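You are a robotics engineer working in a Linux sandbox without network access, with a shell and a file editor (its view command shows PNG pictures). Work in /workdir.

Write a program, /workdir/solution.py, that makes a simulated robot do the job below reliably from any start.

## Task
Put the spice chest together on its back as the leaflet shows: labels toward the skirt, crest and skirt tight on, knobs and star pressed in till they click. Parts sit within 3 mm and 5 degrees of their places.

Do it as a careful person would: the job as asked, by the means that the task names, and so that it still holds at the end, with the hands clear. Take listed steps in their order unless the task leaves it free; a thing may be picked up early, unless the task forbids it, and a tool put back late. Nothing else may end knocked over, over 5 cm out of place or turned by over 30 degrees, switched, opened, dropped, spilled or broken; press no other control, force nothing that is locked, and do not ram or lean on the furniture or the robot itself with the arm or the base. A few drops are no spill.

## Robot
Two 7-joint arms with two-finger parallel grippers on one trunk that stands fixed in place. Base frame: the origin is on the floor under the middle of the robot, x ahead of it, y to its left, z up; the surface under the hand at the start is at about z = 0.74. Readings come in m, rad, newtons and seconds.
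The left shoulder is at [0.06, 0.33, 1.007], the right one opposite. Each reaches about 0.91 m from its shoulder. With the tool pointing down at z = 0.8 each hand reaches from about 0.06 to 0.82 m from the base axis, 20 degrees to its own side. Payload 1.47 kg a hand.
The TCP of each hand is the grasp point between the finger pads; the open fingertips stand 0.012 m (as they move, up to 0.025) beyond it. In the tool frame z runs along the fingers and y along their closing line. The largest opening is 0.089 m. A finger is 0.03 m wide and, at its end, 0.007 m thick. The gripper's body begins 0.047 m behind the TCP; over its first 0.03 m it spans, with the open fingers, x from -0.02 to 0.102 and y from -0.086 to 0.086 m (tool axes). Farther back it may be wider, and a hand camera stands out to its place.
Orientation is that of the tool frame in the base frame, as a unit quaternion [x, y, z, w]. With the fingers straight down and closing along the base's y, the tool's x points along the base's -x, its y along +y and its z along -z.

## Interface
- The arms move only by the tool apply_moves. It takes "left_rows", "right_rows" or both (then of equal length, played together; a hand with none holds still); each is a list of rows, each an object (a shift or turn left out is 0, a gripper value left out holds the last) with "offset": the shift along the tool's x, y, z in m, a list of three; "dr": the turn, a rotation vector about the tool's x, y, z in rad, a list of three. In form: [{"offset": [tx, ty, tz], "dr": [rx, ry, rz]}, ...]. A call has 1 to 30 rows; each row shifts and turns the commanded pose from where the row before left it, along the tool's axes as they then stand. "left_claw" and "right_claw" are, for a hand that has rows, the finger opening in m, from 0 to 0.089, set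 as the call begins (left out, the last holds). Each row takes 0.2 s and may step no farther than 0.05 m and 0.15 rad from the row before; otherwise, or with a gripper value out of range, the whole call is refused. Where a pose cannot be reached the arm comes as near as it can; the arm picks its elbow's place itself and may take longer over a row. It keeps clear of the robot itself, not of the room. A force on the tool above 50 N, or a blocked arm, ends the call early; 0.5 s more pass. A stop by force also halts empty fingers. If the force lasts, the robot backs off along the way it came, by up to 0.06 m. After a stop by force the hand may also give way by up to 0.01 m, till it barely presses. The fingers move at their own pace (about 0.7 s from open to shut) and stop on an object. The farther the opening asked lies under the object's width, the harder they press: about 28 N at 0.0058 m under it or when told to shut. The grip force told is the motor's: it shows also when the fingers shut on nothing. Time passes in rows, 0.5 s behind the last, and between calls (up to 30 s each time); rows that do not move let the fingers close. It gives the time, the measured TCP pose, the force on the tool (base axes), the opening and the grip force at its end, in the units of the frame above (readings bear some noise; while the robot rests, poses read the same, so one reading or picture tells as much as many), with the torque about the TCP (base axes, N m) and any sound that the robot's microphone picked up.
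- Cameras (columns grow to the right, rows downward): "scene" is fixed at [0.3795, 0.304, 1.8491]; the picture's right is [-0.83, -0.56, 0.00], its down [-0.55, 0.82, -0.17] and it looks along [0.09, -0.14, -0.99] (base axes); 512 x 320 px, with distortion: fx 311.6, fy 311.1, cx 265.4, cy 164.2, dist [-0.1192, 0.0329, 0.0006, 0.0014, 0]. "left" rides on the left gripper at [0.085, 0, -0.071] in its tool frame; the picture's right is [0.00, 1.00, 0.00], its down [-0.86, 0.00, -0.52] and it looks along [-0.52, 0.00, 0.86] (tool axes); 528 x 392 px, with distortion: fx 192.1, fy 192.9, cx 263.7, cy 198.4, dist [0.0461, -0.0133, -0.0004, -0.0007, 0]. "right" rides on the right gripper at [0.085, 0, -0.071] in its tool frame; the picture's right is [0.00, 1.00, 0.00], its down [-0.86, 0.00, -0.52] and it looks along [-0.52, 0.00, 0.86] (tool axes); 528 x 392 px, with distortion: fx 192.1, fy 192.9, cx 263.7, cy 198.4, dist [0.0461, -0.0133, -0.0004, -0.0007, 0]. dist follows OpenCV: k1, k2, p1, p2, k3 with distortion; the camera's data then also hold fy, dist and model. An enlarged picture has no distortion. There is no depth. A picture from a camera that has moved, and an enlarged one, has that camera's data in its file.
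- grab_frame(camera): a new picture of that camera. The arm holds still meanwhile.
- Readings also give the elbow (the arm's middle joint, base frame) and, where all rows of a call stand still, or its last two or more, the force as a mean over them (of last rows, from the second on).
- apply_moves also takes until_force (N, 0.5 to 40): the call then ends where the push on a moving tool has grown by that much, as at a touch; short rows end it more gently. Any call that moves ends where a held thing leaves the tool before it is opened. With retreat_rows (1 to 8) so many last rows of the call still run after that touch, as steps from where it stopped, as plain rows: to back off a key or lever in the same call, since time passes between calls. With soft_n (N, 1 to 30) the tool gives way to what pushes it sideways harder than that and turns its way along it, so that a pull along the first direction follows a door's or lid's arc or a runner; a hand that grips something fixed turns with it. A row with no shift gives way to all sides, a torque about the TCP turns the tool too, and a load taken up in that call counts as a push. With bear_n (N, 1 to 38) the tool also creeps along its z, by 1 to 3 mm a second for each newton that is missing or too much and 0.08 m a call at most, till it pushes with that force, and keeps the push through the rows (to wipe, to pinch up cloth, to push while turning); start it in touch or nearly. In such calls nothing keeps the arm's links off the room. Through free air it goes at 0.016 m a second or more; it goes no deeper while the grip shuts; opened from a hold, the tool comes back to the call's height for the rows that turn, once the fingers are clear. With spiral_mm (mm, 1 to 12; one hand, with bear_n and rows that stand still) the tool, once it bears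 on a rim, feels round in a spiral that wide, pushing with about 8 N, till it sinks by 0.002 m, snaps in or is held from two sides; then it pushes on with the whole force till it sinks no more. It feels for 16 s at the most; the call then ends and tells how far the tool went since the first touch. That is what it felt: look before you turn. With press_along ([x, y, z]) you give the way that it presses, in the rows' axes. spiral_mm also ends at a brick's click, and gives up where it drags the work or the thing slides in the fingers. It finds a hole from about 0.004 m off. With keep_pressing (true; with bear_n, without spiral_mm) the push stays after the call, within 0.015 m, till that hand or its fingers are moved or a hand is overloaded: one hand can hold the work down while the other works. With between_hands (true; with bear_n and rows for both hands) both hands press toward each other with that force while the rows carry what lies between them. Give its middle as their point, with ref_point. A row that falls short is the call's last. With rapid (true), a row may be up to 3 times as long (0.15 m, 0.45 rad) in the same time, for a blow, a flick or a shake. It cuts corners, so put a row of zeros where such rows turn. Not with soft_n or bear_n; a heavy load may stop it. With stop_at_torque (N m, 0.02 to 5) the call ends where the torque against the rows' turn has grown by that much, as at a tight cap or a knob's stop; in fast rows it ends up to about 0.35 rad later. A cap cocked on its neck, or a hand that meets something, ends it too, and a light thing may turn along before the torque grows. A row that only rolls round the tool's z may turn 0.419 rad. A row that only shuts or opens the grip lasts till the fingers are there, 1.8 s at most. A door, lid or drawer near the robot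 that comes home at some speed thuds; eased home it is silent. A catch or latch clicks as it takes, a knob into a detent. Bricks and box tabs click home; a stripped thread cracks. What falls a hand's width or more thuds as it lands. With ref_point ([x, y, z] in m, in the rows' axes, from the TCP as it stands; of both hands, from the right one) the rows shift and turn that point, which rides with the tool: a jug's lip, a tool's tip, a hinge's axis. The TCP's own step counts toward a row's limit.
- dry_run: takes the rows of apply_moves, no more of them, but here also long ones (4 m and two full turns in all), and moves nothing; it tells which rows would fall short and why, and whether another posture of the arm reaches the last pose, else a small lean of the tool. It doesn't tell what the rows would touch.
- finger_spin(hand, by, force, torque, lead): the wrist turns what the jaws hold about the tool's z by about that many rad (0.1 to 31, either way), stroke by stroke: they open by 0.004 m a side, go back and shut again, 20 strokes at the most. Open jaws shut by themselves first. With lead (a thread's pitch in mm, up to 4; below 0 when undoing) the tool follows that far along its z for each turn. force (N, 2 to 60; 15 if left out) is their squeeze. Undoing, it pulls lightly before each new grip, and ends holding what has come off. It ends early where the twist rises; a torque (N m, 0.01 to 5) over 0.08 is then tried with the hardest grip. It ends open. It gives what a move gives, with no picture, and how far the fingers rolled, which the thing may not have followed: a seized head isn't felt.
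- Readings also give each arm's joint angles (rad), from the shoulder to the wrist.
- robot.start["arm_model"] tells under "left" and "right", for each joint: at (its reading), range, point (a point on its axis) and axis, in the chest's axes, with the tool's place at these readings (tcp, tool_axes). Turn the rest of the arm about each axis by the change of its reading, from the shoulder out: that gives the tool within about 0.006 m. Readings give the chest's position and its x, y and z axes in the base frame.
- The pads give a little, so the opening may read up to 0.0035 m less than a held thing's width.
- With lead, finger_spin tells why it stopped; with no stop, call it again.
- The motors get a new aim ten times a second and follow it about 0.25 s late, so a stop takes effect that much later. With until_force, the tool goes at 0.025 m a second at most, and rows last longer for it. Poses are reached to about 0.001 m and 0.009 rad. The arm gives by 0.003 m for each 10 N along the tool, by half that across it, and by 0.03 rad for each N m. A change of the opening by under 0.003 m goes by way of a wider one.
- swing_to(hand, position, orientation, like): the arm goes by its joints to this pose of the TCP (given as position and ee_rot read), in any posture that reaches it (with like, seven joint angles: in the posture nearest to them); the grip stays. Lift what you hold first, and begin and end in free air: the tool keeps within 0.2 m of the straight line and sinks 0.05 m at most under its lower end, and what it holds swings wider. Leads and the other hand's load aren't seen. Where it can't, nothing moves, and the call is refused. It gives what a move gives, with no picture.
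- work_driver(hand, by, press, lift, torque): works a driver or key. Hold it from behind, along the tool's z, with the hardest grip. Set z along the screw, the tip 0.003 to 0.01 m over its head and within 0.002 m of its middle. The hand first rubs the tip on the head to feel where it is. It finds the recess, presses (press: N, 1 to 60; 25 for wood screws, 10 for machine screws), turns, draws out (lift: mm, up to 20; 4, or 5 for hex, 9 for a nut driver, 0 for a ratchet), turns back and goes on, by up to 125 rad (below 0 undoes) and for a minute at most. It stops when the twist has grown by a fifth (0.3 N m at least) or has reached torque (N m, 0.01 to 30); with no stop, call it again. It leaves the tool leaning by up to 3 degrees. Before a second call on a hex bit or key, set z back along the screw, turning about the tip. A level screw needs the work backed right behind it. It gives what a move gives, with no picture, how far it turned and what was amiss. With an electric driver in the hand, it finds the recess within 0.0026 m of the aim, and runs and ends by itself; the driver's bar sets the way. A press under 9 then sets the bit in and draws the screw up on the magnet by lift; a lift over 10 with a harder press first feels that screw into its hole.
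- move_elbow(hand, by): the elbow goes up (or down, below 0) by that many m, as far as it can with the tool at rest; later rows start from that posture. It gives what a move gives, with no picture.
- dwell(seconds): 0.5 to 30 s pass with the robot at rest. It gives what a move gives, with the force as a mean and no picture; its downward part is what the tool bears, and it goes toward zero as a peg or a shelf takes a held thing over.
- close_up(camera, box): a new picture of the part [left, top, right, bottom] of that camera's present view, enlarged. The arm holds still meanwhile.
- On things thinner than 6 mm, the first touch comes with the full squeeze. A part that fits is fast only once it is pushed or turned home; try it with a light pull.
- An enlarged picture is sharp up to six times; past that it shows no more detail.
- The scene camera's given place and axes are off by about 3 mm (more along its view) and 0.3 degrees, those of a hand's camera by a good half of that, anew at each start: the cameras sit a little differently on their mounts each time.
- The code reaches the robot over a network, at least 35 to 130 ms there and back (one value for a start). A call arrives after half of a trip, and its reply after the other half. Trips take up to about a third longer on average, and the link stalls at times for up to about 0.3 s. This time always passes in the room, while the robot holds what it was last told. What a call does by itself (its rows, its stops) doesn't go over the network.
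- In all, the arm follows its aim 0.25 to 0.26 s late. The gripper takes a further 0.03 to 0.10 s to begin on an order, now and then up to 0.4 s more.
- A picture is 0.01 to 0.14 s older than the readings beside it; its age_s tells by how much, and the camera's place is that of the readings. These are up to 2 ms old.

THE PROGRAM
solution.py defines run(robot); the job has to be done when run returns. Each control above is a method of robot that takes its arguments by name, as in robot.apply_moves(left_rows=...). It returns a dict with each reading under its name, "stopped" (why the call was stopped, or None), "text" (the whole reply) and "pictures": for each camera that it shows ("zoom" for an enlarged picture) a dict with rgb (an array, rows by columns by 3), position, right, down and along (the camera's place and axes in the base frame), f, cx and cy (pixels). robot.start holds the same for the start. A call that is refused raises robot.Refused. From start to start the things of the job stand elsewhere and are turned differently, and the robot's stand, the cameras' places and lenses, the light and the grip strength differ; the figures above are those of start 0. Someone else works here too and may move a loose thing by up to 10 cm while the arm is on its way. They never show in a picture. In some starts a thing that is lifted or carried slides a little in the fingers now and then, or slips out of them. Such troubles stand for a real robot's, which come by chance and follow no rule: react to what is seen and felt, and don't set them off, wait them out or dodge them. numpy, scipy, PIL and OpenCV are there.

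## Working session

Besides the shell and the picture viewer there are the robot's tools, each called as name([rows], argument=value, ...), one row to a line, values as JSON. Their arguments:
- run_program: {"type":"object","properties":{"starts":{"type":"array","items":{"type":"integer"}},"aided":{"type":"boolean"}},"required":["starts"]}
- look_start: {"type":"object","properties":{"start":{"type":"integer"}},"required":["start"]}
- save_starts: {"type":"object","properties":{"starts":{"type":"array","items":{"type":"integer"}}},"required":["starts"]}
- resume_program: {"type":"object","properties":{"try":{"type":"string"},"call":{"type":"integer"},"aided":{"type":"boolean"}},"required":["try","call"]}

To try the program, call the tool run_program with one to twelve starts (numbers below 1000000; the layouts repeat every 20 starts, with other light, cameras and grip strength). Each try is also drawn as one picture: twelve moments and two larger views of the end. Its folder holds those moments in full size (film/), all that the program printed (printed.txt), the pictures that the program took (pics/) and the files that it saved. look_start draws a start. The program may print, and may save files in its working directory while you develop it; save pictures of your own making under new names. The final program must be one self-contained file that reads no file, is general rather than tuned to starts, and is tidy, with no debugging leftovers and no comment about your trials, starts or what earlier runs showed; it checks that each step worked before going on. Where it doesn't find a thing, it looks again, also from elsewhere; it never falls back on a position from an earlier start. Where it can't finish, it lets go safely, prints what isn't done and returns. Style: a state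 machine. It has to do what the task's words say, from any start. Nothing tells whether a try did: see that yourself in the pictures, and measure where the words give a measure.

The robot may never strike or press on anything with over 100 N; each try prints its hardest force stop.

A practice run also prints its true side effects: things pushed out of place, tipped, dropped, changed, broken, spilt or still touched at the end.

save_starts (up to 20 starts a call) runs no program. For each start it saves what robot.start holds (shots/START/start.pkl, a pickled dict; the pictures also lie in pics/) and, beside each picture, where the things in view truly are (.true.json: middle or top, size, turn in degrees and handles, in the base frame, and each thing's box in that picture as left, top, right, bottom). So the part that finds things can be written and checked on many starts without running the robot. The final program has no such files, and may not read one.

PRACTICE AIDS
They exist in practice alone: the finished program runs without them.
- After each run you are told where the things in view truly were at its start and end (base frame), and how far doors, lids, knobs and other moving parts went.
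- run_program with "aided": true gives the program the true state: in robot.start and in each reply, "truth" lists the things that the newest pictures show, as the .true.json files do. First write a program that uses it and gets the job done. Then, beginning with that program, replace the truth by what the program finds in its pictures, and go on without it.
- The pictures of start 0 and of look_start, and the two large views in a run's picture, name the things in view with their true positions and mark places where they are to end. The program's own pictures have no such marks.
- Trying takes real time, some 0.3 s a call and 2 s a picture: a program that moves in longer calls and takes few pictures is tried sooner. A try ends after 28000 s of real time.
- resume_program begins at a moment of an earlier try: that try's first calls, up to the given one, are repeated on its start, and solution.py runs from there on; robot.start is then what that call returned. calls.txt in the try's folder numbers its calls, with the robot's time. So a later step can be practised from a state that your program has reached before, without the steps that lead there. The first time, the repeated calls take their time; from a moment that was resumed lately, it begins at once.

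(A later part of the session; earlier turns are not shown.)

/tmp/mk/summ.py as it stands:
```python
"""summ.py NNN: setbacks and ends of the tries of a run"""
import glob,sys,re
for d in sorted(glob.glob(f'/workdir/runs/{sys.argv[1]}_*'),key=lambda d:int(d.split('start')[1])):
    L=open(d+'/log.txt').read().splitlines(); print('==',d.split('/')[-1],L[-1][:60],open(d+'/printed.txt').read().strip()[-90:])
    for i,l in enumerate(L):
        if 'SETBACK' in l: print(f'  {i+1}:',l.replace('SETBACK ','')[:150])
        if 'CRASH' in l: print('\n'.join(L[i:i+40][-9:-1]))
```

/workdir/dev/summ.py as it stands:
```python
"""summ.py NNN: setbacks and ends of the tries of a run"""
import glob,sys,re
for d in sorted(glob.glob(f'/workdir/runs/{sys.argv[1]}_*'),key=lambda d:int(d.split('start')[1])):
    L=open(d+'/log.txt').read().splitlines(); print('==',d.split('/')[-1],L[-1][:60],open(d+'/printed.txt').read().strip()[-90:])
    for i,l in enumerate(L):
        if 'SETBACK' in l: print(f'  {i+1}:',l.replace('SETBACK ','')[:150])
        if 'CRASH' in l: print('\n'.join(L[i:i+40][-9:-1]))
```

```bash
cd /workdir; cp -r src dev/src_028; python dev/summ.py 028 | sed 's/the \(left\|right\) arm was stopped.*left the tool.*/SLIP/' | cut -c1-110 | grep -v "has slipped"; echo; n=$(grep -n "SETBACK star" runs/028_start198/log.txt | head -1 | cut -d: -f1); sed -n "$((n-22)),$((n+14))p" runs/028_start198/log.txt | cut -c1-165
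```

```text
== 028_start168 [ 981 c556] cpu 119.43 wall 1740.85 The spice chest is put together.
  152: [ 352 c196] brown drawer : it is not where it was
  182: [ 402 c226] skirt : it is not tight on
== 028_start180 [ 822 c492] cpu 109.51 wall 1482.79 The spice chest is put together.
  351: [ 613 c381] knob : SLIP
== 028_start183 [ 806 c478] cpu 69.69 wall 1431.90 The spice chest is put together.
  91: [ 231 c125] skirt : the skirt is not where it was
  359: [ 653 c396] knob : it is not to be seen
== 028_start186 [ 800 c497] cpu 85.49 wall 1409.86 The spice chest is put together.
  139: [ 278 c164] blue drawer : it is not where it was
  365: [ 608 c387] knob : SLIP
== 028_start187 [1269 c753] cpu 151.02 wall 2289.40 Not done: knob
  416: [ 670 c423] knob : it is no longer in its place
  480: [ 743 c464] knob : it is no longer in its place
  544: [ 816 c505] knob : it is no longer in its place
  608: [ 889 c546] knob : it is no longer in its place
  672: [ 960 c587] knob : it is no longer in its place
  736: [1033 c628] knob : it is no longer in its place
  801: [1114 c670] knob : it is no longer in its place
  865: [1186 c711] knob : it is no longer in its place
  929: [1263 c752] knob : it is no longer in its place
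== 028_start188 [ 959 c588] cpu 135.43 wall 1753.01 The spice chest is put together.
  182: [ 376 c227] skirt : it is not tight on
== 028_start190 [ 741 c467] cpu 75.90 wall 1344.55 The spice chest is put together.
== 028_start192 [ 807 c476] cpu 78.35 wall 1432.59 The spice chest is put together.
  12: [  66 c33] case : SLIP
== 028_start194 [ 713 c444] cpu 63.54 wall 1355.43 The spice chest is put together.
== 028_start198 [1053 c658] cpu 119.83 wall 1942.18 Not done: star
  214: [ 388 c242] yellow drawer : SLIP
  256: [ 478 c291] cream drawer : SLIP
  319: [ 614 c371] star : it is not in its place
  486: [ 835 c517] star : it is no longer in its place
  499: [ 866 c536] star : it is not in its place
  511: [ 899 c556] star : it is not in its place
  523: [ 930 c576] star : it is not in its place
  535: [ 960 c596] star : it is not in its place
  547: [ 991 c616] star : it is not in its place
  559: [1020 c636] star : it is not in its place
  571: [1050 c656] star : it is not in its place
== 028_start199 [ 773 c472] cpu 81.51 wall 1378.95 The spice chest is put together.
== 028_start202 [ 739 c444] cpu 62.43 wall 1331.12 The spice chest is put together.

[ 571 c341]     . apply r 7   F (-0.4 -0.2 -0.1) T (0.0 0.4 0.0) w 59.80 off (-0.5 -0.6 56.9)
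[ 573 c342]     . apply r 7   F (0.6 0.2 -1.3) T (0.3 -0.4 0.0) w 59.80 off (0.5 0.2 25.7)
[ 573 c343]     fit case v 88 ok 0.66 0.65 (0.4 -0.2 -0.0 0.0 -0.0 0.0)
[ 575 c346]     trk case v 89 ok 0.63 0.50 (0.3 -0.2 -0.0 0.0 0.0 0.1)
[ 575 c346]     fit crest v 89 UNSEEN
[ 575 c346]     fit skirt v 89 UNSEEN
[ 575 c346]     fit cream drawer v 89 ok 0.74 0.91 (0.3 0.1 2.7 -0.6 0.3 -0.1)
[ 575 c346] APPROACH star
[ 583 c350]     trk star v 90 ok 0.80 0.81 (-1.1 0.5 -0.1 0.0 0.0 0.3)
[ 583 c350] GRIP star l tool (468.2 -206.7 774.0 -1.1 0.0) lift 0.00 open 52.90 cost 0.12 table 
[ 586 c351]     . apply l 8   F (-0.6 0.0 -0.5) T (-0.1 0.1 0.2) w 52.70 off (-0.2 -0.2 0.3)
[ 587 c352]     . apply l 1   F (0.1 -0.3 0.1) T (0.1 -0.1 0.4) w 38.20 off (-0.3 -0.2 0.4)
[ 588 c353] CARRY star
[ 597 c357]     hand star v 91 ok 0.74 0.79 (-4.1 -0.3 2.6 0.1 0.9 -0.6) lean 0.80
[ 597 c358]     trk crest v 92 ok 0.75 0.92 (-0.1 1.4 0.3 -0.0 0.0 -0.1)
[ 597 c358] PLACE star l tool (645.1 293.7 780.2 58.8 0.9) lift 1.89 open 44.90 cost 0.02 crest GOAL
[ 600 c359]     . apply l 7   F (0.3 -0.2 -0.2) T (0.0 0.3 0.3) w 38.20 off (-0.2 -1.1 10.2)
[ 601 c360]     . apply l 5 stopped in row 5 (left hand): the force on the tool changed by as much  F (0.7 -0.3 0.1) T (0.1 -0.1 0.1) w 38.20 off (0.1 -0.3 4.0)
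[ 601 c361]     fit crest v 93 ok 0.78 0.90 (0.1 -0.2 0.1 -0.0 0.0 -0.0)
[ 604 c364]     trk crest v 94 ok 0.69 0.86 (0.1 0.2 0.1 -0.0 0.0 -0.0)
[ 604 c364]     fit star v 94 ok 0.81 0.74 (-0.1 0.2 1.6 -0.8 0.5 -6.0)
[ 614 c371]     fit star v 96 ok 0.85 0.77 (-0.1 0.7 1.7 0.2 -0.5 -6.4)
[ 614 c371] SETBACK star : it is not in its place
[ 614 c371] SEARCH star
[ 621 c375]     found star (645.8 290.4 751.6 123.2 2.0)
[ 621 c375] PRESS star
[ 627 c376]     . apply l 6   F (-0.2 -0.4 -0.3) T (0.2 0.4 -0.4) w 0.00 off (646.0 289.6 823.5)
[ 627 c377]     trk crest v 99 ok 0.73 0.90 (-0.1 -0.1 -0.0 -0.0 0.0 -0.0)
[ 629 c378]     . apply l 4   F (-1.2 -1.0 0.8) T (-0.2 0.0 0.0) w 0.00 off (645.9 289.9 804.3)
[ 631 c379]     . apply l 10 stopped in row 7 (left hand): the force on the tool changed by as much ['heard: snap'] F (-0.3 0.4 1.0) T (0.1 -0.2 0.4) w 0.00 off (645
[ 633 c382]     trk crest v 100 ok 0.67 0.86 (0.3 0.2 0.1 -0.0 0.0 0.1)
[ 633 c382] APPROACH knob
[ 638 c386]     trk knob v 101 ok 0.95 0.91 (-0.7 0.7 0.0 0.0 0.0 -0.0)
[ 638 c386] GRIP knob l tool (489.1 205.9 776.5 -25.4 0.0) lift 0.00 open 34.10 cost 0.00 table 
[ 642 c387]     . apply l 10   F (0.7 0.0 0.1) T (-0.2 0.1 -0.2) w 34.30 off (0.6 1.1 0.3)
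[ 642 c388]     . apply l 1   F (0.7 0.4 -0.1) T (-0.1 0.3 -0.1) w 19.30 off (0.6 1.2 0.2)
[ 644 c389] CARRY knob
```

```bash
cd /workdir; head -4 runs/028_start187/log.txt | cut -c1-160; n=$(grep -n "SETBACK knob" runs/028_start187/log.txt | head -1 | cut -d: -f1); sed -n "$((n-12)),$((n+24))p" runs/028_start187/log.txt | cut -c1-165
```

```text
[   0 c0] SURVEY None
[  38 c24]     first hunt; missing [] tipped []
[  38 c24]     first hunt; missing [] tipped []
[  38 c24]     cpu survey 11.43
[ 670 c423]     fit skirt v 115 ok 0.93 0.92 (-0.2 -0.1 -0.0 0.0 -0.0 0.2)
[ 670 c423]     trk crest v 115 ok 0.82 0.86 (0.0 0.0 -0.0 -0.0 -0.0 -0.0)
[ 670 c423]     trk skirt v 115 ok 0.93 0.92 (-0.0 0.0 -0.1 -0.0 -0.0 0.0)
[ 670 c423]     fit red drawer v 115 ok 0.74 0.79 (0.8 0.6 0.8 0.1 -0.3 -0.0)
[ 670 c423]     fit yellow drawer v 115 ok 0.75 0.69 (0.3 -0.5 1.4 -0.3 -0.5 0.4)
[ 670 c423]     fit green drawer v 115 ok 0.82 0.90 (-0.4 -0.1 2.1 0.2 -0.1 0.4)
[ 670 c423]     fit blue drawer v 115 ok 0.87 0.77 (1.0 -0.5 3.1 -0.2 -0.2 -0.0)
[ 670 c423]     fit cream drawer v 115 ok 0.73 0.94 (0.9 0.1 1.8 0.5 -0.4 0.3)
[ 670 c423]     fit brown drawer v 115 ok 0.75 0.84 (-0.0 0.5 0.5 0.5 0.1 0.3)
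[ 670 c423]     fit star v 115 ok 0.73 0.74 (0.7 0.3 3.9 0.2 -0.1 -0.5)
[ 670 c423]     fit knob v 115 ok 0.75 0.96 (-0.0 0.8 1.4 -0.0 0.4 -0.1)
[ 670 c423]     fit knob v 115 BAD 0.60 0.14 (-0.2 0.2 1.6 0.6 0.3 -0.0)
[ 670 c423] SETBACK knob : it is no longer in its place
[ 670 c423]     gaps (-0.2 -0.3 0.4) (0.6 0.8 0.3)
[ 670 c423] SEARCH knob
[ 681 c428]     found knob None
[ 681 c428]     fit knob v 117 ok 0.73 0.34 (-0.2 -0.3 0.1 -0.2 -0.1 -0.1)
[ 681 c428] PRESS knob
[ 688 c429]     . apply r 3   F (-0.1 0.4 0.4) T (-0.1 0.0 -0.1) w 0.00 off (575.1 108.1 890.8)
[ 688 c430]     trk case v 118 ok 0.83 0.80 (0.3 -0.1 0.1 0.0 0.0 -0.0)
[ 688 c430]     fit crest v 118 UNSEEN
[ 688 c430]     fit skirt v 118 UNSEEN
[ 690 c431]     . apply r 4   F (0.7 -0.5 0.0) T (-0.1 0.1 -0.1) w 0.00 off (575.9 108.0 873.6)
[ 692 c432]     . apply r 11 stopped in row 9 (right hand): the force on the tool changed by as muc  F (-0.1 -0.5 0.1) T (0.0 -0.1 0.2) w 0.00 off (575.7 108.3 862.5
[ 694 c433]     . apply r 6 stopped in row 6 (right hand): the force on the tool changed by as muc  F (0.1 -0.2 1.6) T (-0.3 -0.1 -0.1) w 0.00 off (575.9 108.7 862.6
[ 696 c436]     trk case v 119 ok 0.81 0.80 (-0.0 -0.2 -0.1 0.0 0.0 0.0)
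[ 696 c436]     fit crest v 119 UNSEEN
[ 696 c436]     fit skirt v 119 UNSEEN
[ 696 c436]     fit knob v 119 ok 0.87 0.38 (0.2 -0.1 -2.0 -0.0 0.1 -0.0)
[ 696 c436] INSPECT None
[ 696 c436]     gaps (-1.2 0.4 0.2) (1.6 0.2 0.1)
[ 696 c436] PUSH skirt
[ 702 c439]     . apply l 2   F (0.2 0.5 0.1) T (0.2 0.2 0.1) w 0.00 off (619.8 200.4 885.7)
[ 702 c440]     trk case v 120 ok 0.68 0.62 (-0.9 1.8 -0.0 -0.0 0.0 0.2)
[ 702 c440]     fit crest v 120 UNSEEN
[ 702 c440]     fit skirt v 120 ok 0.64 0.93 (-0.8 0.9 -0.0 0.0 0.0 -0.1)
[ 702 c440]     trk skirt v 120 ok 0.64 0.93 (-0.0 0.0 -0.1 0.0 0.0 0.0)
```

```bash
cd /workdir; wc -l src/*.py; cat src/80_job.py
```

```text
    28 src/00_head.py
    91 src/10_geometry.py
    76 src/20_kinematics.py
   265 src/30_shapes.py
   328 src/40_vision.py
    68 src/45_calibration.py
   189 src/50_arm.py
   165 src/55_parts.py
   370 src/60_scene.py
   382 src/65_planner.py
    84 src/70_pilot.py
   720 src/80_job.py
  2766 total


# ---------------------------------------------------------------------------------------------
# The job
# ---------------------------------------------------------------------------------------------

MEETING = shift(0.48, 0, 0.97)      # where one hand passes a part to the other


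class State(enum.Enum):
    """Each state is handled by the method of Job that has its name, which returns the next state."""
    SURVEY = 'look over the whole table'
    SEARCH = 'look round one place'
    CHOOSE = 'decide what comes next'
    APPROACH = 'go over a part and look at it'
    GRIP = 'grip it and lift it'
    CARRY = 'take it over its next place and look at both'
    HAND_OVER = 'pass a divider that lay flat to the other hand, which pinches its faces'
    LEVEL = 'set a divider straight in the fingers'
    PLACE = 'put it in or down, and let go'
    CHECK = 'see that it is where it should be'
    PRESS = 'press it home from above'
    NUDGE = 'push free a part that cannot be gripped as it lies'
    PUSH = 'push a board onto the case'
    CLEAR = 'make room for the hand behind a board'
    INSPECT = 'look over the finished chest'
    RECOVER = 'get clear after a setback'
    STOP = 'let go and stand clear'


class Job:
    """The state machine."""

    PATIENCE = 14       # setbacks with one part before the job is given up
    MOST_STEPS = 500    # states in all before it is given up
    TIGHT = 2.2 * MM    # a board whose gap looks narrower than this is on

    def __init__(self, robot):
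        self.rig, self.scene = Rig(robot), Scene()
        self.pilot, self.planner = Pilot(self.rig, self.scene), Planner(self.scene, self.rig.arms)
        scene = self.scene
        self.steps = [[scene.long], scene.shorts, scene.boards, scene.drawers, [scene.star], scene.knobs]
        self.done, self.pressed = set(), set()
        self.setbacks, self.moves = collections.Counter(), collections.Counter()
        self.surveys = self.looks = 0
        self.squared_up = False
        self.part = self.stance = self.shove = None
        self.goals, self.must_stop = [], False
        self.tumbled = self.crooked = False
        self.focus = None       # where to search

    def run(self):
        state = State.SURVEY
        for _ in range(self.MOST_STEPS):
            if state is State.STOP:
                break
            try:
                state = getattr(self, state.name.lower())()
            except (Setback, self.rig.robot.Refused) as setback:
                state = self.note(setback, State.RECOVER)
        self.stop()

    def note(self, setback, state):
        """Counts a setback; goes on with that state unless there were too many."""
        print(f'{self.part.name if self.part else "table"}: {setback}')
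        self.setbacks[self.part] += 1
        return state if self.setbacks[self.part] <= self.PATIENCE else State.STOP

    # Where the parts belong

    def board_seat(self, board):
        return turn(Z, 0 if board is self.scene.crest else np.pi) @ shift(y=CASE_SIDE)

    def board_offset(self, board):
        """How a board lies off its seat: along the case, away from it, and turned."""
        return untwist(inverse(self.scene.case.frame @ self.board_seat(board)) @ board.frame)[[0, 1, 5]]

    def lined_up(self, board):
        if board.frame is None or lean(board.frame) > 3 * DEG:
            return False
        along, gap, angle = self.board_offset(board)
        return abs(along) < 12 * MM and -6 * MM < gap < 65 * MM and abs(angle) < 8 * DEG

    def is_on(self, board, play):
        return self.lined_up(board) and self.board_offset(board)[1] < play

    def seats(self, part):
        """The free spots in which a part may end."""
        scene = self.scene
        if part in scene.boards:
            return [Spot(self.board_seat(part) @ shift(y=gap), scene.case, cost=5 * (gap - BOARD_GAPS[0]))
                    for gap in BOARD_GAPS]
        if part is scene.star:
            seat = Spot(shift(0, 28.5 * MM, BOARD_THICKNESS - PEG), scene.crest, PEG, 4 * MM, open_side=Y)
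            return [seat] if scene.crest in self.done else []
        if part in scene.knobs:
            return [Spot(shift(0, 4 * MM, DRAWER_HEIGHT - PEG), drawer, PEG, 4 * MM) for drawer in scene.drawers
                    if drawer in self.done and drawer.guests in ([], [part])]
        if part in scene.drawers:
            row, column = divmod(scene.drawers.index(part), 3)
            locals_, drop = [shift((column - 1) * CELL_X, (1 - 2 * row) * CELL_Y)], 27 * MM
        elif part in scene.shorts:
            taken = [other.local[0, 3] for other in scene.shorts if other in self.done]
            locals_ = [shift(x) @ turn(Z, np.pi / 2) for x in (-GROOVE, GROOVE) if all(x * t < 0 for t in taken)]
            drop = 27 * MM
        else:
            locals_, drop = [np.eye(4)], 0
        return [Spot(raised(local, CASE_FLOOR), scene.case, CASE_TOP - CASE_FLOOR, drop) for local in locals_]

    # Finding things

    def survey(self):
        scene, views = self.scene, []
        for arm in self.rig.lookers:
            own = self.pilot.survey(arm, self.surveys)
            if not self.surveys:
                calibrate(arm.lens, own)
            views += own
        if not self.surveys:
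            scene.explore(views, [arm.lens for arm in self.rig.arms])
        else:
            scene.review(views)
        self.surveys += 1
        self.adopt(views)
        return self.resume()

    def search(self):
        known = self.scene.standing()
        views = self.pilot.look_round(np.r_[self.focus[:2], TABLE + 0.02])
        self.scene.review(views, self.focus + np.array([[-0.17], [0.17]]))
        self.adopt(views)
        wanted = known + [self.scene.case] + [self.part] * (self.part is not None)
        return State.SURVEY if any(thing.frame is None for thing in wanted) else self.resume()

    def adopt(self, views):
        """The part that was last handled may be in its place after all."""
        part = self.part
        if part is None or part is self.scene.case or part.host or part.held:
            return
        found = part.frame
        for spot in self.seats(part):
            if spot.depth and spot.host.frame is not None:
                part.put(spot.local, spot.host)
                near = (found is not None and norm(found[:2, 3] - part.frame[:2, 3]) < 7 * MM
                        and apart(found @ part.kind.twins, part.frame)[1].min() < 0.3)
                if near or self.proud(part, views) is not None:
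                    return
        part.put(found)

    def resume(self):
        if self.rig.holder is None:
            return State.CHOOSE
        self.orient()
        if any(goal.host and goal.host.frame is None for goal in self.goals):
            return self.note('its place is not to be seen', State.SURVEY)
        return State.CARRY

    def lost(self, thing, why):
        """Forgets where a thing is, to search round where it was."""
        self.focus = thing.middle
        self.done.discard(thing)
        self.pressed.discard(thing)
        thing.put(None)
        return self.note(why, State.SEARCH)

    def misses(self, thing, views):
        """Notes the exact pose of a thing, and with the case that of its boards. Returns a state if it isn't there."""
        scene, before = self.scene, thing.frame
        riders = [board for board in scene.boards if thing is scene.case and self.is_on(board, 2 * self.TIGHT)]
        if not scene.confirm(thing, views):
            self.focus = thing.middle
            return self.note(f'the {thing.name} is not where it was', State.SEARCH)
        for board in riders:
            board.put(thing.frame @ inverse(before) @ board.frame)
            fit = scene.refit(board, views, least=0.5)
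            if fit and fit.merit > CONVINCING:
                board.put(fit.frame)
        return None

    # Deciding

    def choose(self):
        scene = self.scene
        self.part, self.looks = None, 0
        if scene.case.frame is None or scene.long.frame is None:
            return self.note('the case or the long divider is not to be seen', State.SURVEY)
        self.orient()
        self.done -= {board for board in scene.boards if not self.is_on(board, 1.5 * self.TIGHT)}
        if 'pop' in self.rig.sounds:
            self.done -= set(scene.pegs)
            self.pressed -= set(scene.pegs)
        self.rig.sounds.clear()
        if self.case_is_free and (state := self.make_room()):
            return state
        self.reserve(scene.case.frame)
        for step in self.steps:
            parts = [part for part in step if part not in self.done]
            if parts:
                return self.begin(parts)
        return State.INSPECT

    @property
    def case_is_free(self):
        """Whether the case can still be lifted, and either side of it be taken for the top."""
        return not any(map(self.lined_up, self.scene.boards)) and not self.done & set(self.scene.drawers)

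    def orient(self):
        """The case looks the same both ways round; a board that is on it tells which side is the top."""
        if self.scene.case.frame is not None and not self.scene.case.held and self.case_is_free:
            self.scene.case.turn_round()
            if self.case_is_free:
                self.scene.case.turn_round()

    def reserve(self, site):
        gaps = {board: 0 if board in self.done else BOARD_GAPS[-1] for board in self.scene.boards}
        zones = [CASE_ZONE] + [zone for board, gap in gaps.items() for zone in self.planner.lane(board, gap)]
        self.planner.reserved = [(site, zone) for zone in zones]

    def make_room(self):
        """Sees to it that the case lies with room for both boards. Returns None once it does."""
        case = self.scene.case
        sites, staying = self.planner.sites()
        if self.moves[case] >= 4:
            sites, staying = sites[staying], staying[staying]
        for site, stays in zip(sites[:40:4], staying[:40:4]):
            if stays:
                if apart(site, case.frame)[1] > 1:
                    case.turn_round()
                return None
            self.reserve(site)
            blockers = [thing for thing, blocks in self.planner.blockers(site, [CASE_ZONE]).items() if blocks]
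            if self.move_aside(blockers) or (not blockers and self.take_on(case, [Spot(site)])):
                return State.APPROACH
        return None

    def begin(self, parts):
        """Takes on one of the parts of a step or, if none can be moved, something that is in the way."""
        scene, case = self.scene, self.scene.case
        on_the_case = self.planner.blockers(case.frame, [CASE_ZONE], scene.boards)
        parts = [part for part in parts if part.handled and on_the_case.get(part)] or parts
        known = [part for part in parts if part.frame is not None]
        known.sort(key=lambda part: norm(part.middle - case.middle))
        if not known:
            self.part = parts[0]
            return self.note('it is not to be seen', State.SURVEY)
        for self.part in known:
            if self.part.host not in (None, *scene.fixtures):
                return State.PRESS
        in_the_way = []
        for part in known:
            if part in scene.boards:
                if self.lined_up(part):
                    self.part = part
                    return State.PUSH
                blocking = self.planner.blockers(case.frame, self.planner.lane(part), [part])
                in_the_way += [thing for thing in blocking if blocking[thing]]
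                if any(blocking.values()):
                    continue
            if self.take_on(part, self.seats(part)):
                return State.APPROACH
        return self.clear_away(in_the_way) or self.free(known)

    def free(self, parts):
        """Makes room round one of some parts that cannot be gripped, or pushes it away from its neighbours."""
        if state := self.shove_any([part for part in parts if part.handled]):
            return state
        for part in parts:
            if state := self.clear_round(part):
                return state
        self.part = parts[0]
        return self.shove_any(parts) or self.lost(self.part.root, 'there is no way to move it')

    def clear_round(self, part):
        """Takes on the nearest neighbour of a part that can be moved away from it."""
        middle, reach = np.r_[part.middle[:2], TABLE], (part.shape.radius + 0.04) / MM
        site, zone = pose(middle), ((-reach, -reach, -9), (reach, reach, 99))
        self.planner.reserved.append((site, zone))
        near = [thing for thing, blocks in self.planner.blockers(site, [zone], [part, *self.done]).items() if blocks]
        state = self.clear_away(sorted(near, key=lambda thing: norm(thing.middle - middle)))
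        if state is None:
            self.planner.reserved.pop()
        return state

    def clear_away(self, things):
        return State.APPROACH if self.move_aside(things) else self.shove_any(things)

    def move_aside(self, things):
        """Takes on one of the things, to get it out of the way. None is moved about for ever."""
        return any(self.take_on(thing, self.seats(thing), must_stop=True) for thing in things if self.moves[thing] < 3)

    def shove_any(self, things):
        for thing in things:
            self.shove = thing.host is None and self.moves[thing] < 6 and self.planner.shove(thing)
            if self.shove:
                self.part = thing
                return State.NUDGE
        return None

    def take_on(self, part, goals, must_stop=False):
        """Makes a part the one to be moved next, if there is a way."""
        self.part, self.goals, self.must_stop = part, goals, must_stop
        return self.plan()

    def plan(self):
        """Finds the next stance. A drawer that has fallen over is stood up first, so that its label can be seen."""
        scene, part, goals = self.scene, self.part, self.goals
        if not part.held:
            self.tumbled = lean(part.frame) > 0.2
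        if self.tumbled and part in scene.drawers:
            goals = [spot for spot in self.planner.stops(part) if lean(spot.frame) < 0.2]
        if self.tumbled and part in scene.dividers:
            goals = goals + self.meeting_spots()
        self.stance = self.planner.plan(part, goals, self.must_stop)
        return self.stance is not None

    def meeting_spots(self):
        """Where a flat divider can be held out, with its upper edge toward an arm that reaches the case."""
        spans = {arm: norm((self.scene.case.middle - arm.chain.shoulder)[:2]) for arm in self.rig.arms}
        return [Spot(MEETING @ turn(X, -np.sign(arm.chain.shoulder[1]) * np.pi / 4),
< truncated lines 334-418 >
...o way to put it down')
        self.pilot.travel(arm, self.hover())
        self.see_hold(arm)
        if self.stance.spot.giver:
            return State.HAND_OVER
        host = self.stance.spot.host
        if host and (state := self.misses(host.root, [arm.look()])):
            return state
        if not self.plan():
            raise Setback('there is no way to put it down')
        return State.PLACE if self.in_position(arm) else self.look_again(State.CARRY)

    def hand_over(self):
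        part, giver = self.part, self.rig.holder
        taker = self.rig.other(giver)
        aside = shift(x=-8 * MM * np.sign(giver.hold.tool[0, 3]))
        grips = [Grip(aside @ grip.tool, grip.width) for grip in part.kind.grips if lean(grip.tool @ DOWN) < 0.1]
        joints, good = taker.chain.solve(part.frame @ np.array([grip.tool for grip in grips]))
        grip, back = grips[np.argmin(np.abs(joints[:, 6]) + 10 * ~good)], shift(z=-0.09)
        tool, opening = part.frame @ grip.tool, grip.width + 0.02
        self.pilot.cross(taker, tool @ back, opening)
        if not taker.feel([tool @ shift(z=-0.035), tool], 5):
            taker.grip(0)
        if not taker.feels(grip.width):
            taker.grip(opening)
            taker.glide(tool @ back)
            raise Setback('the other hand did not get hold of it')
        hold = Grip(grip.tool @ pose((inverse(tool) @ taker.tool)[:3, 3] * (1, 0, 1)), grip.width)
        giver.grip(giver.width + GRIP_ROOM)
        giver.take(None, None)
        taker.take(part, hold)
        self.tumbled = self.must_stop = False
        giver.glide(giver.aim @ back)
        return State.CARRY

    def level(self):
        """Sets the divider on the rim of the case, where it swivels level and shows how far it has slid."""
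        part, arm, case = self.part, self.rig.holder, self.scene.case
        self.crooked = False
        rim = shift(y=57.5 * MM) if part is self.scene.long else shift(x=97.2 * MM) @ turn(Z, np.pi / 2)
        stance = self.planner.plan(part, [Spot(raised(twin @ rim, CASE_TOP), case) for twin in case.kind.twins])
        if stance is None or stance.spot.host is not case:
            return State.CARRY
        self.pilot.travel(arm, raised(stance.tool, 0.04))
        if state := self.misses(case, [arm.look()]):
            self.crooked = True
            return state
        if not arm.feel([raised(stance.tool, 0.035), raised(stance.tool, -0.02)], 9, 0.015):
            raise Setback('it did not meet the rim of the case')
        resting = stance.spot.frame @ stance.twin
        unfelt = twist(untwist(inverse(resting) @ part.frame) * (1, 1, 0, 1, 0, 1))
        arm.take(part, Grip(inverse(resting @ unfelt) @ arm.tool, arm.hold.width))
        arm.rise(0.03)
        return State.CARRY

    def place(self):
        part, stance, arm, spot = self.part, self.stance, self.stance.arm, self.stance.spot
        self.rig.sounds.clear()
        # Should it not go in, a divider is levelled; anything else is put down and gripped anew.
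        self.crooked = part in self.scene.dividers and spot.host is not None
        self.must_stop = not self.crooked
        if spot.depth:
            self.insert(arm, stance)
        else:
            arm.feel([raised(stance.tool, 0.015), raised(stance.tool, stance.lift - 1.5 * MM)], 4)
            if arm.tool[2, 3] > stance.tool[2, 3] + 8 * MM:
                raise Setback('it met something on the way down')
        arm.grip(stance.opening)
        arm.take(None, None)
        part.put(*((spot.local @ stance.twin, spot.host) if spot.depth else (spot.frame @ stance.twin,)))
        arm.rise(self.over_the_top() - stance.lift + 0.03)
        return State.CHECK

    def lower(self, heights, force, speed=0.025):
        """Goes down to these heights over the spot, or till it meets that force. Tells the height reached."""
        arm, home = self.stance.arm, self.stance.tool
        if arm.feel(raised(home, np.array(heights)), force, speed):
            arm.aim = raised(home, arm.tool[2, 3] - home[2, 3])
        return arm.tool[2, 3] - home[2, 3]

    def rock(self, size, descent):
        arm, home = self.stance.arm, self.stance.tool
        arm.rock(raised(home, arm.aim[2, 3] - home[2, 3] - descent), self.stance.spot.frame[:3, :3], size)

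    def insert(self, arm, stance):
        """Lowers the held part into its host, as far as the fingers can go with it."""
        spot, snug, width = stance.spot, self.part in self.scene.dividers, arm.width
        leeway = 9 * MM if snug else 4.5 * MM
        met = self.lower([spot.depth + 12 * MM, spot.depth + 1.5 * MM], 5) > spot.depth + leeway + 2 * MM
        if met and not self.clicked:
            raise Setback('it met something above its place')
        if self.part is self.scene.star and abs(arm.width - width) > 0.5 * MM and not self.clicked:
            raise Setback('it has turned in the fingers')
        enough = stance.lift + leeway
        if snug:
            self.find_grooves(arm, stance)
            enough = max(enough, spot.drop + 5 * MM, 0.4 * spot.depth)
        force, speed = 9 if snug else 5, 0.025 if spot.depth > PEG else 0.008
        for size in (1.5 * MM, 2.5 * MM, 2.5 * MM, None):
            if self.clicked or self.lower([stance.lift or -1 * MM], force, speed) < enough or self.clicked:
                break
            if size is None:
                raise Setback('it does not go in')
            self.rock(size, 3 * MM)
        if not (snug or self.clicked):
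            self.see_host(arm)

    def find_grooves(self, arm, stance):
        """Works both ends of a divider past the rim.

        If one end catches, the other tows the case along, so that the first only has to find its groove sideways.
        """
        across, host = stance.tool[:3, 1], stance.spot.host
        self.rock(2.4 * MM, 7 * MM)
        for size in (2.5 * MM, 3.5 * MM, 3.5 * MM):
            pitching = arm.torque @ across
            if abs(pitching) > max(0.09, 0.025 * arm.force[2]):
                host.put(pose(np.sign(pitching) * 5 * MM * np.cross(across, Z)) @ host.frame)
                self.rock(size * Y, 0.7 * MM)
            elif arm.force[2] > 1.6:
                self.rock(size + 0.5 * MM, 0)
            else:
                break
        height = self.lower([stance.spot.depth - 12 * MM], 5, 0.012)
        if height > stance.spot.depth - 10 * MM or abs(arm.torque @ across) > 0.14:
            raise Setback('it is caught on the rim')
        self.see_host(arm)

    def see_host(self, arm):
        """Makes sure that the host is still under the hand."""
        root = self.stance.spot.host.root
        fit = self.scene.refit(root, [arm.look()])
        if fit and fit.merit < 0.6 and not self.clicked:
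            raise Setback(f'the {root.name} is not under it')

    def check(self):
        scene, part, views = self.scene, self.part, [self.rig.active.look()]
        if part.host is None:
            if part in scene.boards:
                scene.confirm(scene.case, views)
            return State.CHOOSE if scene.identify(part, views) else self.lost(part, 'it did not stay where it was put')
        if state := self.misses(part.root, views):
            return state
        if not self.clicked:
            proud = self.proud(part, views)
            if proud is None:
                proud = self.proud(part, self.pilot.look_round(part.middle, 0.18))
            if proud is None:
                return self.lost(part, 'it is not in its place')
            if part.host in scene.fixtures:
                return State.CHOOSE
            if part not in self.pressed and (proud > 3 * MM or part in scene.pegs):
                return State.PRESS
        self.done.add(part)
        return State.CHOOSE

    def proud(self, part, views):
        """How far a part stands above its seat; None if it isn't in it, or is turned in it."""
        scene = self.scene
        with part.by_itself():
            fit = scene.refit(part, views, slack=SEATED)
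        if not (fit and fit.good):
            return None
        offset = untwist(inverse(part.frame) @ fit.frame)
        turned = abs(offset[5]) > 4.7 * DEG and part not in scene.knobs
        if part in scene.drawers and not part.guests:
            with part.by_itself():
                part.put(fit.frame)
                turned |= scene.is_turned(part, views)
        return None if norm(offset[:2]) > 3.5 * MM or turned else offset[2]

    @property
    def clicked(self):
        """Whether the part in hand is a peg that has been heard to take."""
        return self.part in self.scene.pegs and bool(self.rig.sounds) and self.rig.sounds[-1] != 'pop'

    def press(self):
        scene, part = self.scene, self.part
        tilts = np.radians(either_way(0, 15, 30, 45))
        touches = product(shift(z=part.kind.shape.corners[:, 2].max()), round_the_clock(12), DOWN,
                          turn(Y, tilts) @ shift(x=14 * MM * np.sign(tilts), z=-fingertip(0)))
        ways = part.frame @ shift(z=np.array([0.005, 0.03])) @ touches[:, None]
        arm, index = Surroundings(scene).best_way(self.rig.arms, ways)
        self.pilot.travel(arm, ways[index, 1], 0)
        if state := self.misses(part.root, [arm.look()]):
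            return state
        home = part.frame @ touches[index]
        arm.feel(raised(home, 0.012), 3)
        for force in (5, 10):
            arm.feel(raised(home, -0.012), force, 0.012)
            if self.clicked:
                break
        height = arm.tool[2, 3] - home[2, 3]
        arm.rise(0.035 - height)
        arm.grip(Arm.WIDEST / 2)
        if abs(height) > 3 * MM and not self.clicked:
            return self.note('it did not go home', State.CHECK)
        self.pressed.add(part)
        return State.CHECK

    def nudge(self):
        arm, (above, behind, end) = self.shove
        self.moves[self.part] += 1
        self.part.handled = True
        self.pilot.travel(arm, above, 0)
        if not arm.feel(behind, 4) or arm.tool[2, 3] < behind[2, 3] + 2.5 * MM:
            arm.feel(raised(end, arm.aim[2, 3] - end[2, 3]), 8)
            self.part.put(pose(arm.aim[:3, 3] - behind[:3, 3]) @ self.part.frame)
            arm.glide(pose(6 * MM * unit(behind[:3, 3] - end[:3, 3])) @ arm.aim)
        arm.rise(0.08)
        return self.lost(self.part, 'it had to be pushed free')

    def push(self):
        scene, board = self.scene, self.part
        if state := self.see_board():
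            return state
        if not self.lined_up(board):
            return self.note('it no longer lies before its place', State.CHOOSE)
        along, gap, _ = self.board_offset(board)
        behind = board.kind.grips[0].width + np.array([gap + 8 * MM, gap + 8 * MM, -5.5 * MM])
        points = shift(along * np.array([1, 1, 0.5]), behind, fingertip(0) + np.array([0.045, 3.5 * MM, 3.5 * MM]))
        ways = scene.case.frame @ self.board_seat(board) @ points @ np.array([[push.tool] for push in PUSHES])
        fees = [push.cost + self.planner.shunned[push, board] for push in PUSHES]
        try:
            arm, index = Surroundings(scene, [board]).best_way(self.rig.arms, ways, fees=fees)
        except Setback as setback:
            return self.note(setback, State.CLEAR)
        way = ways[index]
        self.pilot.travel(arm, way[0], 0)
        if arm.feel(way[1], 5) and arm.tool[2, 3] > way[1, 2, 3] + 3 * MM:
            self.planner.shunned[PUSHES[index], board] += 1
            raise Setback('the hand met something behind it')
        arm.feel(way[2], 14)
        back = pose(8 * MM * unit(way[1, :3, 3] - way[2, :3, 3])) @ arm.aim
        arm.glide([back, raised(back, 0.03)], 0.06)
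        board.put(scene.case.frame @ self.board_seat(board))
        if state := self.see_board():
            return state
        along, gap, angle = self.board_offset(board)
        if abs(along) > 2.5 * MM or gap > self.TIGHT or abs(angle) > 1.5 * DEG:
            return self.note('it is not tight on', State.CHOOSE)
        self.done.add(board)
        return State.CHOOSE

    def clear(self):
        return self.clear_round(self.part) or State.SURVEY

    def see_board(self):
        """Looks at case and board from over their joint. Returns the next state if one of them is gone."""
        case, board = self.scene.case, self.part
        joint = case.frame @ self.board_seat(board)
        tools = joint @ shift(0, 0.01, 0.145) @ turn(Z, np.radians([0, 45, 90, 135, 180])) @ DOWN
        arm, index = Surroundings(self.scene).best_way(self.rig.arms, tools[:, None])
        self.pilot.travel(arm, tools[index], 0)
        view = arm.look(np.r_[case.corners, board.corners])
        return self.misses(case, [view]) or self.misses(board, [view])

    # The end

    def inspect(self):
        scene = self.scene
        if not self.squared_up:
            self.squared_up = True
            self.done -= set(scene.boards)
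            return State.CHOOSE
        views = self.pilot.look_round(scene.case.middle, 0.22)
        for thing in scene.case, *scene.boards:
            if state := self.misses(thing, views):
                return state
        for self.part in scene.boards:
            if not self.is_on(self.part, self.TIGHT):
                self.done.discard(self.part)
                return self.note('it is no longer tight on', State.CHOOSE)
        for self.part in scene.drawers + scene.pegs:
            if self.proud(self.part, views) is None:
                self.squared_up = False
                return self.lost(self.part, 'it is no longer in its place')
        return State.STOP

    def recover(self):
        holder = self.rig.holder
        slipped = holder and holder.width < holder.hold.width - 5 * MM
        if slipped:
            holder.take(None, None)
        for arm in self.rig.arms:
            if arm.tool[2, 3] < TABLE + 0.15:
                arm.rise(0.05)
        if slipped:
            holder.grip(Arm.WIDEST / 2)
            return self.lost(self.part, 'it has slipped out of the fingers')
        if self.part is None or self.part.frame is None:
            return State.SURVEY
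        self.focus = self.part.middle
        return State.SEARCH

    def stop(self):
        def trying():
            return contextlib.suppress(Setback, self.rig.robot.Refused)

        if arm := self.rig.holder:
            with trying():
                if self.take_on(arm.load, [], must_stop=True):
                    self.pilot.travel(arm, self.hover())
            with trying():
                arm.feel(raised(arm.aim, -0.3), 4)
            with trying():
                arm.grip(arm.width + GRIP_ROOM)
            arm.take(None, None)
        for arm in self.rig.arms:
            with trying():
                self.pilot.park(arm)
        undone = [part.name for step in self.steps for part in step if part not in self.done]
        print('Not done: ' + ', '.join(undone) if undone else 'The spice chest is put together.')


def run(robot):
    Job(robot).run()
```

```bash
cd /workdir; sed -n 330,422p src/80_job.py
```

```text
        return raised(stance.tool, self.over_the_top() + 0.025)

    def over_the_top(self):
        """How far the hand has to rise from its grip to have the fingertips above the part."""
        tips = place(self.stance.tool, Hand.at(self.stance.grip.width).finger_points)
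        return self.part.corners[:, 2].max() - tips[:, 2].min()

    def in_position(self, arm):
        distance, angle = apart(self.hover(), arm.aim)
        return self.stance.arm is arm and distance < 0.02 and angle < 0.35

    def look_again(self, state):
        """The picture has changed the plan: the hand goes where the new one begins."""
        self.looks += 1
        return state if self.looks % 4 else self.note('the plan keeps changing', state)

    def approach(self):
        scene, part, arm = self.scene, self.part, self.stance.arm
        self.pilot.travel(arm, self.hover(), self.stance.opening)
        view = arm.look(part.root.corners + np.array([[[-0.015]], [[0.015]]]))
        if part.host:
            if state := self.misses(part.root, [view]):
                return state
            with part.by_itself():
                fit = scene.refit(part, [view])
            if not (fit and fit.good):
                return self.lost(part, 'it is not where it was')
            part.put(inverse(part.host.frame) @ fit.frame, part.host)
        elif not scene.identify(part, [view]):
            return self.lost(part, 'it is not where it was')
        if not self.plan():
            return self.note('there is no way to move it as it lies', State.CHOOSE)
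        return State.GRIP if self.in_position(arm) else self.look_again(State.APPROACH)

    def grip(self):
        part, stance, arm = self.part, self.stance, self.stance.arm
        above = arm.reachable(raised(stance.tool, self.over_the_top() + 5 * MM))[0]
        blocked = arm.feel([above, stance.tool], 5, claw=stance.opening)
        if not blocked or arm.tool[2, 3] < stance.tool[2, 3] + 2 * MM:
            arm.grip(0)
        if not arm.feels(stance.grip.width):
            self.planner.shunned[stance.grip, arm] += 0.2
            arm.grip(stance.opening)
            raise Setback('the fingers met something on the way' if blocked else 'the fingers did not close on it')
        miss = (inverse(stance.tool) @ arm.tool)[:3, 3] * (1, 0, 1)
        self.done.discard(part)
        self.pressed.discard(part)
        arm.take(part, Grip(stance.grip.tool @ pose(miss), stance.grip.width))
        self.crooked = False
        arm.glide(stance.spot.way_out(0.022) @ arm.aim, 0.04)
        self.moves[part] += 1
        return State.CARRY if self.moves[part] < 7 else self.note('it has been moved too often', State.CARRY)

    def see_hold(self, arm):
        """Checks that the part is still held, and notes how it sits in the fingers.

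        The star can't be turned once it has clicked in, so it is gripped anew unless it is seen to sit square.
        """
        part = self.part
        if not arm.feels(arm.hold.width):
            raise Setback('it is no longer held as it was')
        fit = self.scene.fit_in_hand(part, arm.look(part.corners + np.array([[[-0.01]], [[0.01]]])), arm.tool)
        square = fit.good and apart(fit.frame, part.frame)[1] < 2.5 * DEG
        if fit.good:
            arm.take(part, Grip(inverse(fit.frame) @ arm.tool, arm.hold.width))
        if part is self.scene.star and not square and self.moves[part] < 5:
            self.must_stop = True

    def carry(self):
        arm = self.rig.holder
        if self.crooked:
            return State.LEVEL
        if not self.plan():
            self.must_stop = not self.must_stop
            raise Setback('there is no way to put it down')
        self.pilot.travel(arm, self.hover())
        self.see_hold(arm)
        if self.stance.spot.giver:
            return State.HAND_OVER
        host = self.stance.spot.host
        if host and (state := self.misses(host.root, [arm.look()])):
            return state
        if not self.plan():
            raise Setback('there is no way to put it down')
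        return State.PLACE if self.in_position(arm) else self.look_again(State.CARRY)

    def hand_over(self):
        part, giver = self.part, self.rig.holder
        taker = self.rig.other(giver)
        aside = shift(x=-8 * MM * np.sign(giver.hold.tool[0, 3]))
        grips = [Grip(aside @ grip.tool, grip.width) for grip in part.kind.grips if lean(grip.tool @ DOWN) < 0.1]
        joints, good = taker.chain.solve(part.frame @ np.array([grip.tool for grip in grips]))
        grip, back = grips[np.argmin(np.abs(joints[:, 6]) + 10 * ~good)], shift(z=-0.09)
```

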